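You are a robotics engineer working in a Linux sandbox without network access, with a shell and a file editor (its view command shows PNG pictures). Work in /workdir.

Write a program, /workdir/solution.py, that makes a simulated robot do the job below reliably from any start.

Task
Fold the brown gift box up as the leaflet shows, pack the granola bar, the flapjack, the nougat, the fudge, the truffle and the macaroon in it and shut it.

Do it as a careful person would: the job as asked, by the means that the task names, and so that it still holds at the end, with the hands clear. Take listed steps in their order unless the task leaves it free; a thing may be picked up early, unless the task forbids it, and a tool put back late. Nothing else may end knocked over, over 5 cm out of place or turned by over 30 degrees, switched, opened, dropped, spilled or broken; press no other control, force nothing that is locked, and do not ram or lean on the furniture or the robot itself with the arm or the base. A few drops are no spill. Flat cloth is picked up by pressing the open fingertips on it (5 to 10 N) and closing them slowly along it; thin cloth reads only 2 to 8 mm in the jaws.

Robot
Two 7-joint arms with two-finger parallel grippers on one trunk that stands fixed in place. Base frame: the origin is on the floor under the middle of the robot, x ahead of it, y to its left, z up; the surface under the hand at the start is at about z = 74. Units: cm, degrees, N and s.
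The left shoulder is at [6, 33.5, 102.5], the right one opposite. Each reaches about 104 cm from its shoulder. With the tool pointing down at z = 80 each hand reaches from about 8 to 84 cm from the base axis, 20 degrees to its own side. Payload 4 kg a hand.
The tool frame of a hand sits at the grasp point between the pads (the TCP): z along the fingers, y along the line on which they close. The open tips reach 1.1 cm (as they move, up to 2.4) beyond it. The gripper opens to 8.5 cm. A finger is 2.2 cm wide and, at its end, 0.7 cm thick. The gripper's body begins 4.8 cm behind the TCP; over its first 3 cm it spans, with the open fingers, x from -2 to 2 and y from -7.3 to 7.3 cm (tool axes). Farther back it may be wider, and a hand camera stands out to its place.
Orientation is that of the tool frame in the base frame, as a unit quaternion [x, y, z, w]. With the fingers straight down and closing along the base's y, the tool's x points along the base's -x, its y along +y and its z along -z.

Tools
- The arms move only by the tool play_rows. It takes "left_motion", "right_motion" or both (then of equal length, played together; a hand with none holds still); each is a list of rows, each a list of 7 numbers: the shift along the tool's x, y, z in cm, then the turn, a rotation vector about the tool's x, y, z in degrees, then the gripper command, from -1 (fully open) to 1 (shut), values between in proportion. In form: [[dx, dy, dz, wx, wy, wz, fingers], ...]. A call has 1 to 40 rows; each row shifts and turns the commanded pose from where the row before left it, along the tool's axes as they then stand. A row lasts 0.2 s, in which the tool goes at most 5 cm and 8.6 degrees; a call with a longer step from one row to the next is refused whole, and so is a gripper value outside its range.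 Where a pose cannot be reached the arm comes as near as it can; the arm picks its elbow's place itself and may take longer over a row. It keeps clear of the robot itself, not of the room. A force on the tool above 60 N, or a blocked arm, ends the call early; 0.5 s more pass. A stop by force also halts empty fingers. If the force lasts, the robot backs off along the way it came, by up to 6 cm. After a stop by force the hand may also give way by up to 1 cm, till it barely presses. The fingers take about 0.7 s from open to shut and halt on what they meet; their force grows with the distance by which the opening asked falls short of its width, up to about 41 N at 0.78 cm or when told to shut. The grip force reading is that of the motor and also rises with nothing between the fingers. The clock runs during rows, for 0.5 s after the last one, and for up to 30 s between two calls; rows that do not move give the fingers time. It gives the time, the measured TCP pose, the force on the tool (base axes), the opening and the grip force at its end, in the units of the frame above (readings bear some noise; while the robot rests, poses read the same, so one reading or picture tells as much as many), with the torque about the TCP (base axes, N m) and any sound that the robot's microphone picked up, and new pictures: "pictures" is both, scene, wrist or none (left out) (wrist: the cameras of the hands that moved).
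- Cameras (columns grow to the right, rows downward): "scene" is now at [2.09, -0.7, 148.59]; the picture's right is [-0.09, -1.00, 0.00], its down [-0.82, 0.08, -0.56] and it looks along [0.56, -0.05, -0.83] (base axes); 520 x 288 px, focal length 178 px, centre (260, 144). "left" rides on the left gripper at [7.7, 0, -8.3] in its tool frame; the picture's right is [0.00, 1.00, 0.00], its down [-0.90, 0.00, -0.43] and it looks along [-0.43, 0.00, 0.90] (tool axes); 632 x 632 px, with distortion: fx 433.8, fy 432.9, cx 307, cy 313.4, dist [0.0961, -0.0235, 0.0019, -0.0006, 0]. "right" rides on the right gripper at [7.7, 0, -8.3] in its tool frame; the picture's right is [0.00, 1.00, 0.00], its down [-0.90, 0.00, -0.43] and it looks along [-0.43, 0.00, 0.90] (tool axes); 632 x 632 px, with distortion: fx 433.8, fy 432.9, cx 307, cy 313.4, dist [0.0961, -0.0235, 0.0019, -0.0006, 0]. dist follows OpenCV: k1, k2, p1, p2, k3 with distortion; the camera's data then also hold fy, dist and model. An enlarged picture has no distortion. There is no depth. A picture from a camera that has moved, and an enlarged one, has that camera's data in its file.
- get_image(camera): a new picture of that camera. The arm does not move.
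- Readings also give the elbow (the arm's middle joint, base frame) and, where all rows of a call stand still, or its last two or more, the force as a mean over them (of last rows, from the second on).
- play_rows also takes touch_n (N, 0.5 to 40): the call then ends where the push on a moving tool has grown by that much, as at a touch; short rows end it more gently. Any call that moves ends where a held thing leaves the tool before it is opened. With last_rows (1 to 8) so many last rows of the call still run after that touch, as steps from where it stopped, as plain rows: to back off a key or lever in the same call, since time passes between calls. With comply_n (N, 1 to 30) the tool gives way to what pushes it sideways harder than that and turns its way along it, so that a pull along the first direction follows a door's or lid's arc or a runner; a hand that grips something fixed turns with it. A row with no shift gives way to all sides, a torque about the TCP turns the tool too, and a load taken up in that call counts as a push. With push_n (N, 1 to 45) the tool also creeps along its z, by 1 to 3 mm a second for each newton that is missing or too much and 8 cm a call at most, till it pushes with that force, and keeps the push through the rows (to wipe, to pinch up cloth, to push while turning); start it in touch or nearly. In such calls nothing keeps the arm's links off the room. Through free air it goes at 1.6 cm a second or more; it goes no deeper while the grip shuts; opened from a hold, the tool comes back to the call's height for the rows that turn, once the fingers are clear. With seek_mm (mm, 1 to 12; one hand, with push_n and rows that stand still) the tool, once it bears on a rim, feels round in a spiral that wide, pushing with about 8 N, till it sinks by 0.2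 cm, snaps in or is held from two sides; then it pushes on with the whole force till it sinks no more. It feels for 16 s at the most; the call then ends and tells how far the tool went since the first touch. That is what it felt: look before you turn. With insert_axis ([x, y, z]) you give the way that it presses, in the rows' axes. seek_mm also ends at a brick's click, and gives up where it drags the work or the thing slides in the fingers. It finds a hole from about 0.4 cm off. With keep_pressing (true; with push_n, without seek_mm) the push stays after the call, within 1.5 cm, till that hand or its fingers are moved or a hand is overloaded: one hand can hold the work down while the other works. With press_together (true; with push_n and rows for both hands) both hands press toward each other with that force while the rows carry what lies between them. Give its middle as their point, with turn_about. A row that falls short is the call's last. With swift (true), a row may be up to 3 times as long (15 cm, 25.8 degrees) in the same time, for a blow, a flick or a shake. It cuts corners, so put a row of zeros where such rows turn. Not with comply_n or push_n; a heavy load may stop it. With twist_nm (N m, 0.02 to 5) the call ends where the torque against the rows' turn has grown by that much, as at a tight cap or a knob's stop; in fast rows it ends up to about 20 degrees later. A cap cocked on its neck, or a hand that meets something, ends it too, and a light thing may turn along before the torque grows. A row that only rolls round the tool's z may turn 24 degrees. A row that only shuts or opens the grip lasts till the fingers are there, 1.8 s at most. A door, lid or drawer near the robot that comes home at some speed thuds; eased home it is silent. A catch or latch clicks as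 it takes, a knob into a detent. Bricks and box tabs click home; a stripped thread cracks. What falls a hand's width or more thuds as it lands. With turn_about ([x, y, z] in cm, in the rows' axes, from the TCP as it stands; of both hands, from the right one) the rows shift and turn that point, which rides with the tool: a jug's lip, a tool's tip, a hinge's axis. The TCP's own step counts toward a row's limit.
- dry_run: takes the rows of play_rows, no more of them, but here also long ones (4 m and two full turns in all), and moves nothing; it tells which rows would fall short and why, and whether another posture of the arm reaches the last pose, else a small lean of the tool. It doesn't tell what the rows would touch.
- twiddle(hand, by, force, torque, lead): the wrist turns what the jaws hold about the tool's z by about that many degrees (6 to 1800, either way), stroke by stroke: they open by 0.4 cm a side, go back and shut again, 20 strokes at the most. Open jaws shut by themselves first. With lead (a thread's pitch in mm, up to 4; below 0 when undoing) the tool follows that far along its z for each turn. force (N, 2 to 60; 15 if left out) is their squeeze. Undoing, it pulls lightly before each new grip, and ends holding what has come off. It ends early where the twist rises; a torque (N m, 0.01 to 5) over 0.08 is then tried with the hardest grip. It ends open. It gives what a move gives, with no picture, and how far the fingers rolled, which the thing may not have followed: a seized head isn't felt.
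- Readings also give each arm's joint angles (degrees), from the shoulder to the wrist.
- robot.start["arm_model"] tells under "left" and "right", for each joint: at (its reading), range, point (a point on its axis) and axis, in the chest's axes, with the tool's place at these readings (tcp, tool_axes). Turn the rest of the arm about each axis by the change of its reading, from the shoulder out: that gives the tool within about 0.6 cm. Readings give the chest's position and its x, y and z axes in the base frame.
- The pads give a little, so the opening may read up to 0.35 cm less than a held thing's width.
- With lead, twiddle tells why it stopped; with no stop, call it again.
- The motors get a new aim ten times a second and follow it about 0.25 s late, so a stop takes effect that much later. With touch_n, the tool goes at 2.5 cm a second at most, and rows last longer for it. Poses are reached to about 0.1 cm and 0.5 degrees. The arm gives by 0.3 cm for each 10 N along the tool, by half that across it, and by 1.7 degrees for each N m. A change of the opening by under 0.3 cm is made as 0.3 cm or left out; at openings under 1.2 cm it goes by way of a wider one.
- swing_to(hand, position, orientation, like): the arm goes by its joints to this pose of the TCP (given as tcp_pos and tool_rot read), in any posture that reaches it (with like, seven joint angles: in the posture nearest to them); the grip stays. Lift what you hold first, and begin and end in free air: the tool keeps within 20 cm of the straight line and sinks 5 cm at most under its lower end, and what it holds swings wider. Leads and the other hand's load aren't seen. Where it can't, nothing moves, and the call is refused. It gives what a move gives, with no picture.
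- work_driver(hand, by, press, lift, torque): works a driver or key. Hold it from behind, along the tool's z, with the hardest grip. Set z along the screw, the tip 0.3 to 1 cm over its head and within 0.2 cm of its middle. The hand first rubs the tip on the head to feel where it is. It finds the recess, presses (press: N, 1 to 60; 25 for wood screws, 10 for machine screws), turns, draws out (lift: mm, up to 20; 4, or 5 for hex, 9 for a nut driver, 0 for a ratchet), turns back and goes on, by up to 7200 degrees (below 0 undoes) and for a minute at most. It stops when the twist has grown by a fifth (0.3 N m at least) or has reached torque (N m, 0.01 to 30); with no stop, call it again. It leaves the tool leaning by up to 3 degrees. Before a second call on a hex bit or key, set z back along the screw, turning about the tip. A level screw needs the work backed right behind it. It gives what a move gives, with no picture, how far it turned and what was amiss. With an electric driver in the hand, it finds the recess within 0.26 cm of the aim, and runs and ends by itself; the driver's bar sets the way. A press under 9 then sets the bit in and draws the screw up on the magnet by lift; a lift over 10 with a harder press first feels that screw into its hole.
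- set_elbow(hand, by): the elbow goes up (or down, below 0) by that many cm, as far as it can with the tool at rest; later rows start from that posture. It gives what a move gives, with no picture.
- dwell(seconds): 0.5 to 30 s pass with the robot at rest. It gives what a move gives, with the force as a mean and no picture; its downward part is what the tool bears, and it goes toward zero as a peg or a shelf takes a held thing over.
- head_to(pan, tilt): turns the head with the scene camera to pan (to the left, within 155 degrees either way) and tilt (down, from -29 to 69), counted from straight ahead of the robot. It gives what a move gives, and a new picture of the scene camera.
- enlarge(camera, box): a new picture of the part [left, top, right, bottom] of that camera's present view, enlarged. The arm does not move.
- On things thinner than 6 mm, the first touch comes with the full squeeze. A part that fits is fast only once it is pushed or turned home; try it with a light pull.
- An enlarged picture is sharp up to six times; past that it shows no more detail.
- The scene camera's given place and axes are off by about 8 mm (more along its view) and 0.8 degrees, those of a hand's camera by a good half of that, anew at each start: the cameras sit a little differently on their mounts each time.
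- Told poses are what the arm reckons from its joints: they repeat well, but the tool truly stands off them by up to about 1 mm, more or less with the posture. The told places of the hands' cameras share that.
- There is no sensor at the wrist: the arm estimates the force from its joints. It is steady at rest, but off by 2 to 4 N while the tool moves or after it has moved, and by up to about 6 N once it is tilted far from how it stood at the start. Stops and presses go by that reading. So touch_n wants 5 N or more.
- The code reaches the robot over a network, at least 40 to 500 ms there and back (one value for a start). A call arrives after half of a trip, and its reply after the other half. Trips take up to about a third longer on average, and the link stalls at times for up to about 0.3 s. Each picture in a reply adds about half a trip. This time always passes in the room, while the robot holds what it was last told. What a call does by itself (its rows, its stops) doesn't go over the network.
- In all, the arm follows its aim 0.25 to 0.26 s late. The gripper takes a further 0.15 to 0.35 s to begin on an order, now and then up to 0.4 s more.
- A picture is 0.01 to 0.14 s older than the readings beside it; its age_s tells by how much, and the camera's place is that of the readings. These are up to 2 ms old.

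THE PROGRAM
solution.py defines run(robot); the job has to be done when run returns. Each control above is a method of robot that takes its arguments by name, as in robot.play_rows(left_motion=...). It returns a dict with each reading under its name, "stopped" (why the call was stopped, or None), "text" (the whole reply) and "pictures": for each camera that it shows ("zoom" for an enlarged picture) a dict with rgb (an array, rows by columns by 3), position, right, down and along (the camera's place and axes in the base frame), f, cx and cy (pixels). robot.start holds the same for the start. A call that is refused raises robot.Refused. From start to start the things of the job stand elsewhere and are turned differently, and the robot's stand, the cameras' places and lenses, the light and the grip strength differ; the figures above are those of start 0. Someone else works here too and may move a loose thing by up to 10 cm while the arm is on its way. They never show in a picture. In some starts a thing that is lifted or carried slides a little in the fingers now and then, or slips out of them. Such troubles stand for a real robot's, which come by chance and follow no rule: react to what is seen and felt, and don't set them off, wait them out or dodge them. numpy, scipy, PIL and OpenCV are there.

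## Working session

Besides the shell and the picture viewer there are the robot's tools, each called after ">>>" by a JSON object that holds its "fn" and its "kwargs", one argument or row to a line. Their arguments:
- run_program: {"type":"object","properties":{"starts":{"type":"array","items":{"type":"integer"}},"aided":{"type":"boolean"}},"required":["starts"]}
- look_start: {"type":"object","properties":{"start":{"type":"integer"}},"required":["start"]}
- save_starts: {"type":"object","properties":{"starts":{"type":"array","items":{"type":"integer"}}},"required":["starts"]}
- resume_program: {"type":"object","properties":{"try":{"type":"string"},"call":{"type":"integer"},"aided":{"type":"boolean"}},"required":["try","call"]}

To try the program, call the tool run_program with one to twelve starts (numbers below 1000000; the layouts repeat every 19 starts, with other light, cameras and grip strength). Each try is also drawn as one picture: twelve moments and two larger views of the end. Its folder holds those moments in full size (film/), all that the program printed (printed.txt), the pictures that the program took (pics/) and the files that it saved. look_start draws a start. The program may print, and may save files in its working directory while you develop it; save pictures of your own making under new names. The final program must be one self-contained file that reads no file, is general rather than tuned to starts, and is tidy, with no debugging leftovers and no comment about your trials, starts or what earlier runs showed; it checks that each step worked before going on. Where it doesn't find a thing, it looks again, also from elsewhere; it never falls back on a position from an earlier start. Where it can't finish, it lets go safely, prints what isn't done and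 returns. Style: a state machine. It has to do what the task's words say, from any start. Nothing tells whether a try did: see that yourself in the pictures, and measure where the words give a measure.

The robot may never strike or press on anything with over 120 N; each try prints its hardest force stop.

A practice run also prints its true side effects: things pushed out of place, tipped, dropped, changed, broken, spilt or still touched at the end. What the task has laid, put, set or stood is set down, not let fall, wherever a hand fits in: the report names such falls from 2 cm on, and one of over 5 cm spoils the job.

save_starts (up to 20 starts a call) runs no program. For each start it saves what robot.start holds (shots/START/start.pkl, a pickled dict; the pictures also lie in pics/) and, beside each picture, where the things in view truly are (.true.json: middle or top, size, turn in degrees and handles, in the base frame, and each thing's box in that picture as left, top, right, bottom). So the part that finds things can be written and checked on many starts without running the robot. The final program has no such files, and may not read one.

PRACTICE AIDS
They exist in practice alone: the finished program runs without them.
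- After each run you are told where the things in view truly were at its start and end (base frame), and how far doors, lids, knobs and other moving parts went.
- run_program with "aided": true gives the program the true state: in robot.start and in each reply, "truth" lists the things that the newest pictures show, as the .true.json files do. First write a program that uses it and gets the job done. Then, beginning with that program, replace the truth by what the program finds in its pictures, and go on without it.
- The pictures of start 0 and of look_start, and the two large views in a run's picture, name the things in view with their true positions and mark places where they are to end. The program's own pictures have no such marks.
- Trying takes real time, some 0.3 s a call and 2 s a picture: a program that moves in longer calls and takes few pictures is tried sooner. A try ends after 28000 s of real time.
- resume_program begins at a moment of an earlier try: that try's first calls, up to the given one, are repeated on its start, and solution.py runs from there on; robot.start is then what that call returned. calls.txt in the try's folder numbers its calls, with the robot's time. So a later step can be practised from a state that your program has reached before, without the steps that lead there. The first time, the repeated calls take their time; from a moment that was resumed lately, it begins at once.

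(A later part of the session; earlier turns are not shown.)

View /workdir/tmp/a.png

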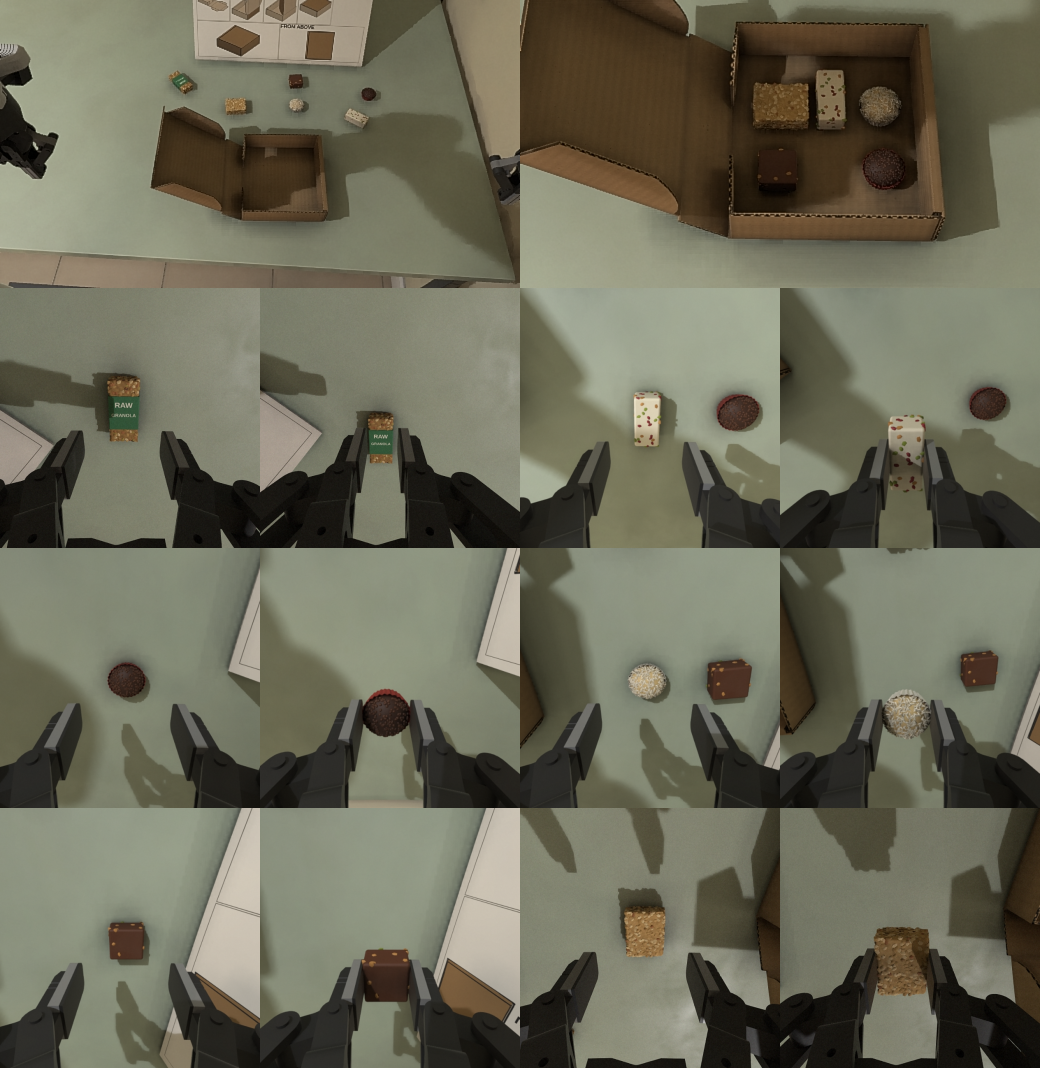

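```bash
cd /workdir && ls -la . dev runs tmp | head -150
```

```text
.:
total 64
drwxr-xr-x  9 agent agent  4096 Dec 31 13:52 .
drwxr-xr-x 22 root  root   4096 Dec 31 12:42 ..
drwxr-xr-x  2 agent agent  4096 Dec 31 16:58 __pycache__
drwxr-xr-x  2 agent agent  4096 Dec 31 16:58 dev
drwxr-xr-x  2 agent agent  4096 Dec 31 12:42 pics
drwxr-xr-x 44 agent agent  4096 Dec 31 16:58 runs
drwxr-xr-x 21 agent agent  4096 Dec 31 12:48 shots
-rw-r--r--  1 agent agent 19474 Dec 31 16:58 solution.py
drwxr-xr-x  3 agent agent  4096 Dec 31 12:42 start0
drwxr-xr-x  2 agent agent  4096 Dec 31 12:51 tmp

dev:
total 116
drwxr-xr-x 2 agent agent 4096 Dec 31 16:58 .
drwxr-xr-x 9 agent agent 4096 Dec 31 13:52 ..
-rw-r--r-- 1 agent agent 2484 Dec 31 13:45 aid.py
-rw-r--r-- 1 agent agent 6951 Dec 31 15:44 core.py
-rw-r--r-- 1 agent agent 1117 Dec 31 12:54 e1.py
-rw-r--r-- 1 agent agent  528 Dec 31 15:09 e10.py
-rw-r--r-- 1 agent agent 1558 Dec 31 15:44 e11.py
-rw-r--r-- 1 agent agent 2393 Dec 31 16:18 e12.py
-rw-r--r-- 1 agent agent 4014 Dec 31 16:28 e13.py
-rw-r--r-- 1 agent agent 2075 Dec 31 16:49 e14.py
-rw-r--r-- 1 agent agent 1688 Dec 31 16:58 e15.py
-rw-r--r-- 1 agent agent  970 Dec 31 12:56 e2.py
-rw-r--r-- 1 agent agent 1073 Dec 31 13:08 e3.py
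-rw-r--r-- 1 agent agent 1283 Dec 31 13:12 e4.py
-rw-r--r-- 1 agent agent 1673 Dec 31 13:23 e5.py
-rw-r--r-- 1 agent agent  773 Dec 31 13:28 e6.py
-rw-r--r-- 1 agent agent  253 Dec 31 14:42 e7.py
-rw-r--r-- 1 agent agent  501 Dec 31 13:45 e8.py
-rw-r--r-- 1 agent agent 1853 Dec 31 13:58 e9.py
-rw-r--r-- 1 agent agent 5696 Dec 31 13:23 lib0.py
-rwxr-xr-x 1 agent agent  115 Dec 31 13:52 mk
-rwxr-xr-x 1 agent agent  640 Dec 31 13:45 mont
-rwxr-xr-x 1 agent agent  147 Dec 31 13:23 pr
-rw-r--r-- 1 agent agent 8351 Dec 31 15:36 t1.py
-rw-r--r-- 1 agent agent  560 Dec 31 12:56 util.py

runs:
total 176
drwxr-xr-x 44 agent agent 4096 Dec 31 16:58 .
drwxr-xr-x  9 agent agent 4096 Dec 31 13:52 ..
drwxr-xr-x  3 agent agent 4096 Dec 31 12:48 002_start1
drwxr-xr-x  4 agent agent 4096 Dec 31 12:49 003_start9
drwxr-xr-x  4 agent agent 4096 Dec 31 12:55 004_start9
drwxr-xr-x  4 agent agent 4096 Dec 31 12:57 005_start3
drwxr-xr-x  4 agent agent 4096 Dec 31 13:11 006_start9
drwxr-xr-x  4 agent agent 4096 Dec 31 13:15 007_start9
drwxr-xr-x  4 agent agent 4096 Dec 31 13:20 008_start9
drwxr-xr-x  4 agent agent 4096 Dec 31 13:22 009_start28
drwxr-xr-x  4 agent agent 4096 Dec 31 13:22 009_start47
drwxr-xr-x  4 agent agent 4096 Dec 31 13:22 009_start9
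drwxr-xr-x  4 agent agent 4096 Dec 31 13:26 010_start9
drwxr-xr-x  4 agent agent 4096 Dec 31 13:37 011_start9
drwxr-xr-x  4 agent agent 4096 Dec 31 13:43 012_start9
drwxr-xr-x  4 agent agent 4096 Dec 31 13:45 013_start9
drwxr-xr-x  4 agent agent 4096 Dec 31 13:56 014_start10
drwxr-xr-x  4 agent agent 4096 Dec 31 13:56 014_start13
drwxr-xr-x  4 agent agent 4096 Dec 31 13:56 014_start14
drwxr-xr-x  4 agent agent 4096 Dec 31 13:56 014_start9
drwxr-xr-x  4 agent agent 4096 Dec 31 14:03 015_start10
drwxr-xr-x  4 agent agent 4096 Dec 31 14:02 015_start13
drwxr-xr-x  4 agent agent 4096 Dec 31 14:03 015_start9
drwxr-xr-x  4 agent agent 4096 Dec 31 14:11 016_start10
drwxr-xr-x  4 agent agent 4096 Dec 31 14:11 016_start14
drwxr-xr-x  4 agent agent 4096 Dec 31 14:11 016_start9
drwxr-xr-x  4 agent agent 4096 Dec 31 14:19 017_start9
drwxr-xr-x  4 agent agent 4096 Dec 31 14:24 018_start9
drwxr-xr-x  4 agent agent 4096 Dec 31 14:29 019_start9
drwxr-xr-x  4 agent agent 4096 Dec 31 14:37 020_start9
drwxr-xr-x  4 agent agent 4096 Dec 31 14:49 021_start13
drwxr-xr-x  4 agent agent 4096 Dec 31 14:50 021_start9
drwxr-xr-x  4 agent agent 4096 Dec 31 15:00 022_start9
drwxr-xr-x  4 agent agent 4096 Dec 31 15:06 023_start9
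drwxr-xr-x  4 agent agent 4096 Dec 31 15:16 024_start9
drwxr-xr-x  4 agent agent 4096 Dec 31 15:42 025_start9
drwxr-xr-x  4 agent agent 4096 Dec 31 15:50 026_start9
drwxr-xr-x  4 agent agent 4096 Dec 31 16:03 027_start9
drwxr-xr-x  4 agent agent 4096 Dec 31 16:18 028_start9
drwxr-xr-x  4 agent agent 4096 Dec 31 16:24 029_start9
drwxr-xr-x  4 agent agent 4096 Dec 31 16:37 030_start9
drwxr-xr-x  4 agent agent 4096 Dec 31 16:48 031_start9
drwxr-xr-x  4 agent agent 4096 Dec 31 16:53 032_start9
drwxr-xr-x  4 agent agent 4096 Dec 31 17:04 033_start9

tmp:
total 6300
drwxr-xr-x 2 agent agent    4096 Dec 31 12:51 .
drwxr-xr-x 9 agent agent    4096 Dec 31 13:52 ..
-rw-r--r-- 1 agent agent 1326951 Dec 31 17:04 a.png
-rw-r--r-- 1 agent agent 3508150 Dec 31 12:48 all.png
-rw-r--r-- 1 agent agent 1602181 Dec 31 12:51 b.png
```

```bash
cd /workdir && cat dev/core.py dev/aid.py dev/mk dev/pr dev/mont dev/util.py
```

```text
from collections import namedtuple

import cv2
import numpy as np
from scipy.optimize import least_squares
from scipy.spatial.transform import Rotation

X, Y, Z = np.eye(3)
HANDS = ("left", "right")


def unit(v):
    v = np.asarray(v, float)
    return v / np.linalg.norm(v)


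def cos_sin(degrees):
    return np.cos(np.radians(degrees)), np.sin(np.radians(degrees))


def wrap(degrees):
    return (degrees + 180.0) % 360.0 - 180.0


def azimuth(v):
    return np.degrees(np.arctan2(v[1], v[0]))


def heading(degrees):
    return np.array([*cos_sin(degrees), 0.0])


def turn(axis, degrees):
    return Rotation.from_rotvec(unit(axis) * degrees, degrees=True).as_matrix()


def turn_vector(matrix):
    return Rotation.from_matrix(matrix).as_rotvec(degrees=True)


def leaning(toward, degrees):
    """Direction of the fingers of a hand whose wrist leans that far toward a level direction."""
    c, s = cos_sin(degrees)
    return -c * Z - s * unit(toward)


Pose = namedtuple("Pose", "pos rot gap")
FULL_GAP = 8.5


def tip_length(gap):
    """How far the finger tips reach beyond the TCP at an opening."""
    return float(np.interp(gap, [1, 2.5, 4, 5, 6, 7, 8, 8.5], [2.4, 2.35, 2.2, 2.05, 1.87, 1.62, 1.29, 1.1]))


def tip_of(pose):
    return pose.pos + pose.rot[:, 2] * tip_length(pose.gap)


def shifted(pose, by):
    return pose._replace(pos=pose.pos + by)


class Frame:
    """A level frame on the table; side = -1 mirrors its y axis."""

    def __init__(self, origin, yaw=0.0, side=1):
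        self.origin, self.yaw, self.side = np.array(origin, float), yaw, side
        self.axes = turn(Z, yaw) @ np.diag([1.0, side, 1.0])

    def world(self, points):
        return self.origin + np.asarray(points, float) @ self.axes.T

    def local(self, points):
        return (np.asarray(points, float) - self.origin) @ self.axes

    def pose(self, tip, along, camera, gap):
        """The hand with the point between its tips at tip and its camera on the given side."""
        z = unit(self.axes @ along)
        y = unit(np.cross(z, self.axes @ camera))
        return Pose(self.world(tip) - z * tip_length(gap), np.column_stack([np.cross(y, z), y, z]), gap)


SHOULDER = {"left": np.array([6.0, 33.5, 102.5]), "right": np.array([6.0, -33.5, 102.5])}
UPPER_ARM, FOREARM, HAND_LENGTH = 42.1, 31.4, 30.95


def lean_and_roll(hand, pose):
    """Splits an orientation into a lean and the camera's bearing, counted away from the shoulder."""
    z = pose.rot[:, 2]
    axis = np.cross(-Z, z)
    lean = axis / max(np.linalg.norm(axis), 1e-9) * np.arccos(np.clip(-z[2], -1, 1))
    camera = Rotation.from_rotvec(-lean).apply(pose.rot[:, 0])
    outward = azimuth(pose.pos - SHOULDER[hand])
    return lean, outward + wrap(azimuth(camera) - outward)


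def glide(hand, start, end):
    """Poses from start to end that roll the way the wrist's range allows."""
    (lean0, roll0), (lean1, roll1) = lean_and_roll(hand, start), lean_and_roll(hand, end)
    poses = []
    for t in np.linspace(0, 1, 2 + int(abs(roll1 - roll0) // 60))[1:]:
        camera = heading(roll0 + t * (roll1 - roll0))
        upright = np.column_stack([camera, np.cross(-Z, camera), -Z])
        rot = Rotation.from_rotvec(lean0 + t * (lean1 - lean0)).as_matrix() @ upright
        poses.append(Pose(start.pos + t * (end.pos - start.pos), rot, end.gap))
    return poses


class Arms:
    """Plays paths of poses on the robot and keeps the commanded poses and the last readings."""

    def __init__(self, robot):
        self.robot, self.reading = robot, robot.start
        self.aim = {hand: self.measured(hand) for hand in HANDS}
        self.heard = ""

    def measured(self, hand):
        rot = Rotation.from_quat(self.reading[hand + "_tool_rot"]).as_matrix()
        gap = float(np.clip(self.reading[hand + "_opening"], 0, FULL_GAP))
        return Pose(np.array(self.reading[hand + "_tcp_pos"], float), rot, gap)

    def force(self, hand):
        return np.array(self.reading[hand + "_wrist_force"], float)

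    def lag(self, hand):
        """How far the hand is held back from its aim."""
        return self.measured(hand).pos - self.aim[hand].pos

    @staticmethod
    def _fill(start, path, step):
        poses = []
        for end in path:
            spin = turn_vector(start.rot.T @ end.rot)
            count = int(max(1, np.ceil(np.linalg.norm(end.pos - start.pos) / step), np.ceil(np.linalg.norm(spin) / 8.4)))
            for t in np.arange(1, count + 1) / count:
                rot = start.rot @ Rotation.from_rotvec(spin * t, degrees=True).as_matrix()
                poses.append(Pose(start.pos + t * (end.pos - start.pos), rot, end.gap))
            start = end
        return poses

    def play(self, paths, step=4.5, rest=0, **options):
        """Moves the hands together along their paths. False if the robot stopped or fell short."""
        poses = {hand: self._fill(self.aim[hand], path, step) for hand, path in paths.items()}
        count = max(map(len, poses.values())) + rest
        for first in range(0, count, 40):
            motions = {}
            for hand, path in poses.items():
                rows = motions[hand + "_motion"] = []
                for i in range(first, min(first + 40, count)):
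                    old, new = self.aim[hand], path[min(i, len(path) - 1)]
                    row = [*(old.rot.T @ (new.pos - old.pos)), *turn_vector(old.rot.T @ new.rot)]
                    rows.append([float(v) for v in row] + [float(np.clip(1 - 2 * new.gap / FULL_GAP, -1, 1))])
                    self.aim[hand] = new
            self.reading = self.robot.play_rows(**motions, **options)
            astray = [hand for hand in paths if self._astray(hand)]
            if self.reading["stopped"] or astray:
                trace("STOP", self.reading["stopped"], astray, [(self.lag(h), self.reading[h + "_joint angles"], self.reading[h + "_elbow"]) for h in paths])
                for hand in paths:
                    self.aim[hand] = self.measured(hand)._replace(gap=self.aim[hand].gap)
                return False
        return True

    def _astray(self, hand):
        if hand + " hand out of reach" in self.reading["text"]:
            return True
        twist = np.linalg.norm(turn_vector(self.aim[hand].rot.T @ self.measured(hand).rot))
        load = np.linalg.norm(self.force(hand))
        return np.linalg.norm(self.lag(hand)) > 0.5 + 0.09 * load or twist > 1.5 + 0.2 * load

    def move(self, hand, path, **options):
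        return self.play({hand: path}, **options)

    def route(self, hand, goal, height):
        """A path up to a height of the tips, over to above the goal and down onto it."""
        now = self.aim[hand]
        up = shifted(now, Z * max(0.0, height - tip_of(now)[2]))
        over = shifted(goal, Z * max(0.0, height - tip_of(goal)[2]))
        return [up, *glide(hand, up, over), goal]

    def wait(self, seconds):
        self.reading = self.robot.dwell(seconds=seconds)

# ---- development aid
import json, time, pickle
np.set_printoptions(precision=2,suppress=True,linewidth=200)
_log=open('log.txt','w')
def trace(*a): print(*a,file=_log,flush=True)
PIV={'right side':(8.65,0),'left side':(-8.65,0),'front wall':(0,-8.15),'back wall':(0,8.15)}
FLAT={'lid':((0,12.95),(0,20.63)),'lid flap':((0,28.26),(0,30.23)),'inner wall':((0,-13.65),(0,-16.02)),'wall top':((0,-12.95),(0,-13.33)),'right lid wing':((8.2,20.63),(10.05,20.92)),'left lid wing':((-8.2,20.63),(-10.05,20.92)),
 'right front ear':((11.12,-7.84),(11.06,-10.76)),'left front ear':((-11.12,-7.84),(-11.06,-10.76)),'right back ear':((11.12,7.8),(11.04,10.51)),'left back ear':((-11.12,7.8),(-11.04,10.51))}
KNOWN=('time_s','left_','right_','chest','head pan','left joints allow','right joints allow','stops so far','hardest press','picture','truth')
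class Spy:
    def __init__(s,robot):
        s._r=robot; s.start=robot.start; s.Refused=robot.Refused; s.fresh={}; s.n=0; s.t=0; s._note(robot.start)
    def _note(s,r):
        t=r.get('truth'); s.t=r.get('time_s',s.t)
        if t: s.fresh={k['name'].replace('brown gift box ',''):k for k in (t['things'] if isinstance(t,dict) else t)}
    def __getattr__(s,name):
        def f(**k):
            r=getattr(s._r,name)(**k); s.n+=1; s._note(r)
            if name in('play_rows','dwell','swing_to','set_elbow'):
                for l in r['text'].split('\n'):
                    if not l.startswith(KNOWN): trace('   TEXT',s.n,l)
            return r
        return f
    def ang(s):
        k=s.fresh.get('brown gift box')
        return f'#{s.n} t={s.t:.0f} '+' '.join(f"{''.join(w[0] for w in n.split())}={v['now']:.0f}" for n,v in sorted(s.fresh.items()) if 'now' in v and abs(v['now'])>0.9)+(f" box {k['centre']} {k['yaw']} {k['tilt']}" if k else '')
    def frame(s):
        k=s.fresh.get('inside'); A=[];W=[]
        if k: A=[(0,0.16)]; W=[k['top'][:2]]
        k=k or s.fresh['brown gift box']
        for n,v in s.fresh.items():
            if n in PIV: A.append(PIV[n]); W.append(v['pivot'][:2])
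            if n in FLAT and v['centre'][2]<74.5 and v['pivot'][2]<74.5: A+=FLAT[n]; W+=[v['pivot'][:2],v['centre'][:2]]
        A=np.array(A)@[1,1j]; W=np.array(W)@[1,1j]
        r=((W-W.mean())*np.conj(A-A.mean())).sum()+33*np.exp(1j*np.radians(k['yaw'])); r/=abs(r); c=W.mean()-r*A.mean(); yaw=np.degrees(np.angle(r))
        return Frame([c.real,c.imag,74.],yaw,1) if abs(yaw)<90 else Frame([c.real,c.imag,74.],wrap(yaw+180),-1)
#!/bin/bash
cd /workdir; cat dev/core.py dev/aid.py dev/t1.py "$@" > solution.py; python -m py_compile solution.py
#!/bin/bash
n=$(ls /workdir/runs | tail -1 | cut -d_ -f1)
for d in /workdir/runs/${n}_*; do echo "== $d"; cat $d/log.txt | cut -c1-${1:-170}; done
#!/usr/bin/env python3
import sys,glob,cv2,numpy as np
# mont cols scale files...
cols=int(sys.argv[1]); sc=float(sys.argv[2]); fs=sys.argv[3:]
ims=[]
for f in fs:
    im=cv2.imread(f); im=(255*(im/255)**0.75).astype(np.uint8)
    if ims: im=cv2.resize(im,ims[0].shape[1::-1],interpolation=cv2.INTER_AREA)
    else: im=cv2.resize(im,None,fx=sc,fy=sc,interpolation=cv2.INTER_AREA if sc<1 else cv2.INTER_CUBIC)
    cv2.putText(im,f.split('/')[-1][:-4],(3,12),0,0.4,(0,255,255),1); ims.append(im)
while len(ims)%cols: ims.append(ims[0]*0)
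cv2.imwrite('/workdir/tmp/a.png',np.vstack([np.hstack(ims[i:i+cols]) for i in range(0,len(ims),cols)]))
import numpy as np, cv2, json
def load(path):
    c=json.load(open(path+'.json')); c['rgb']=cv2.imread(path+'.png')[...,::-1].copy()
    for k in('position','right','down','along'): c[k]=np.array(c[k])
    return c
def proj(c,P):
    d=np.asarray(P,float)-c['position']; z=d@c['along']; x=d@c['right']/z; y=d@c['down']/z
    if c.get('dist') is not None:
        k1,k2,p1,p2,k3=c['dist']; r=x*x+y*y; g=1+k1*r+k2*r*r+k3*r**3
        x,y=x*g+2*p1*x*y+p2*(r+2*x*x),y*g+p1*(r+2*y*y)+2*p2*x*y
    return np.stack([c['cx']+c['f']*x,c['cy']+c.get('fy',c['f'])*y],-1)
```

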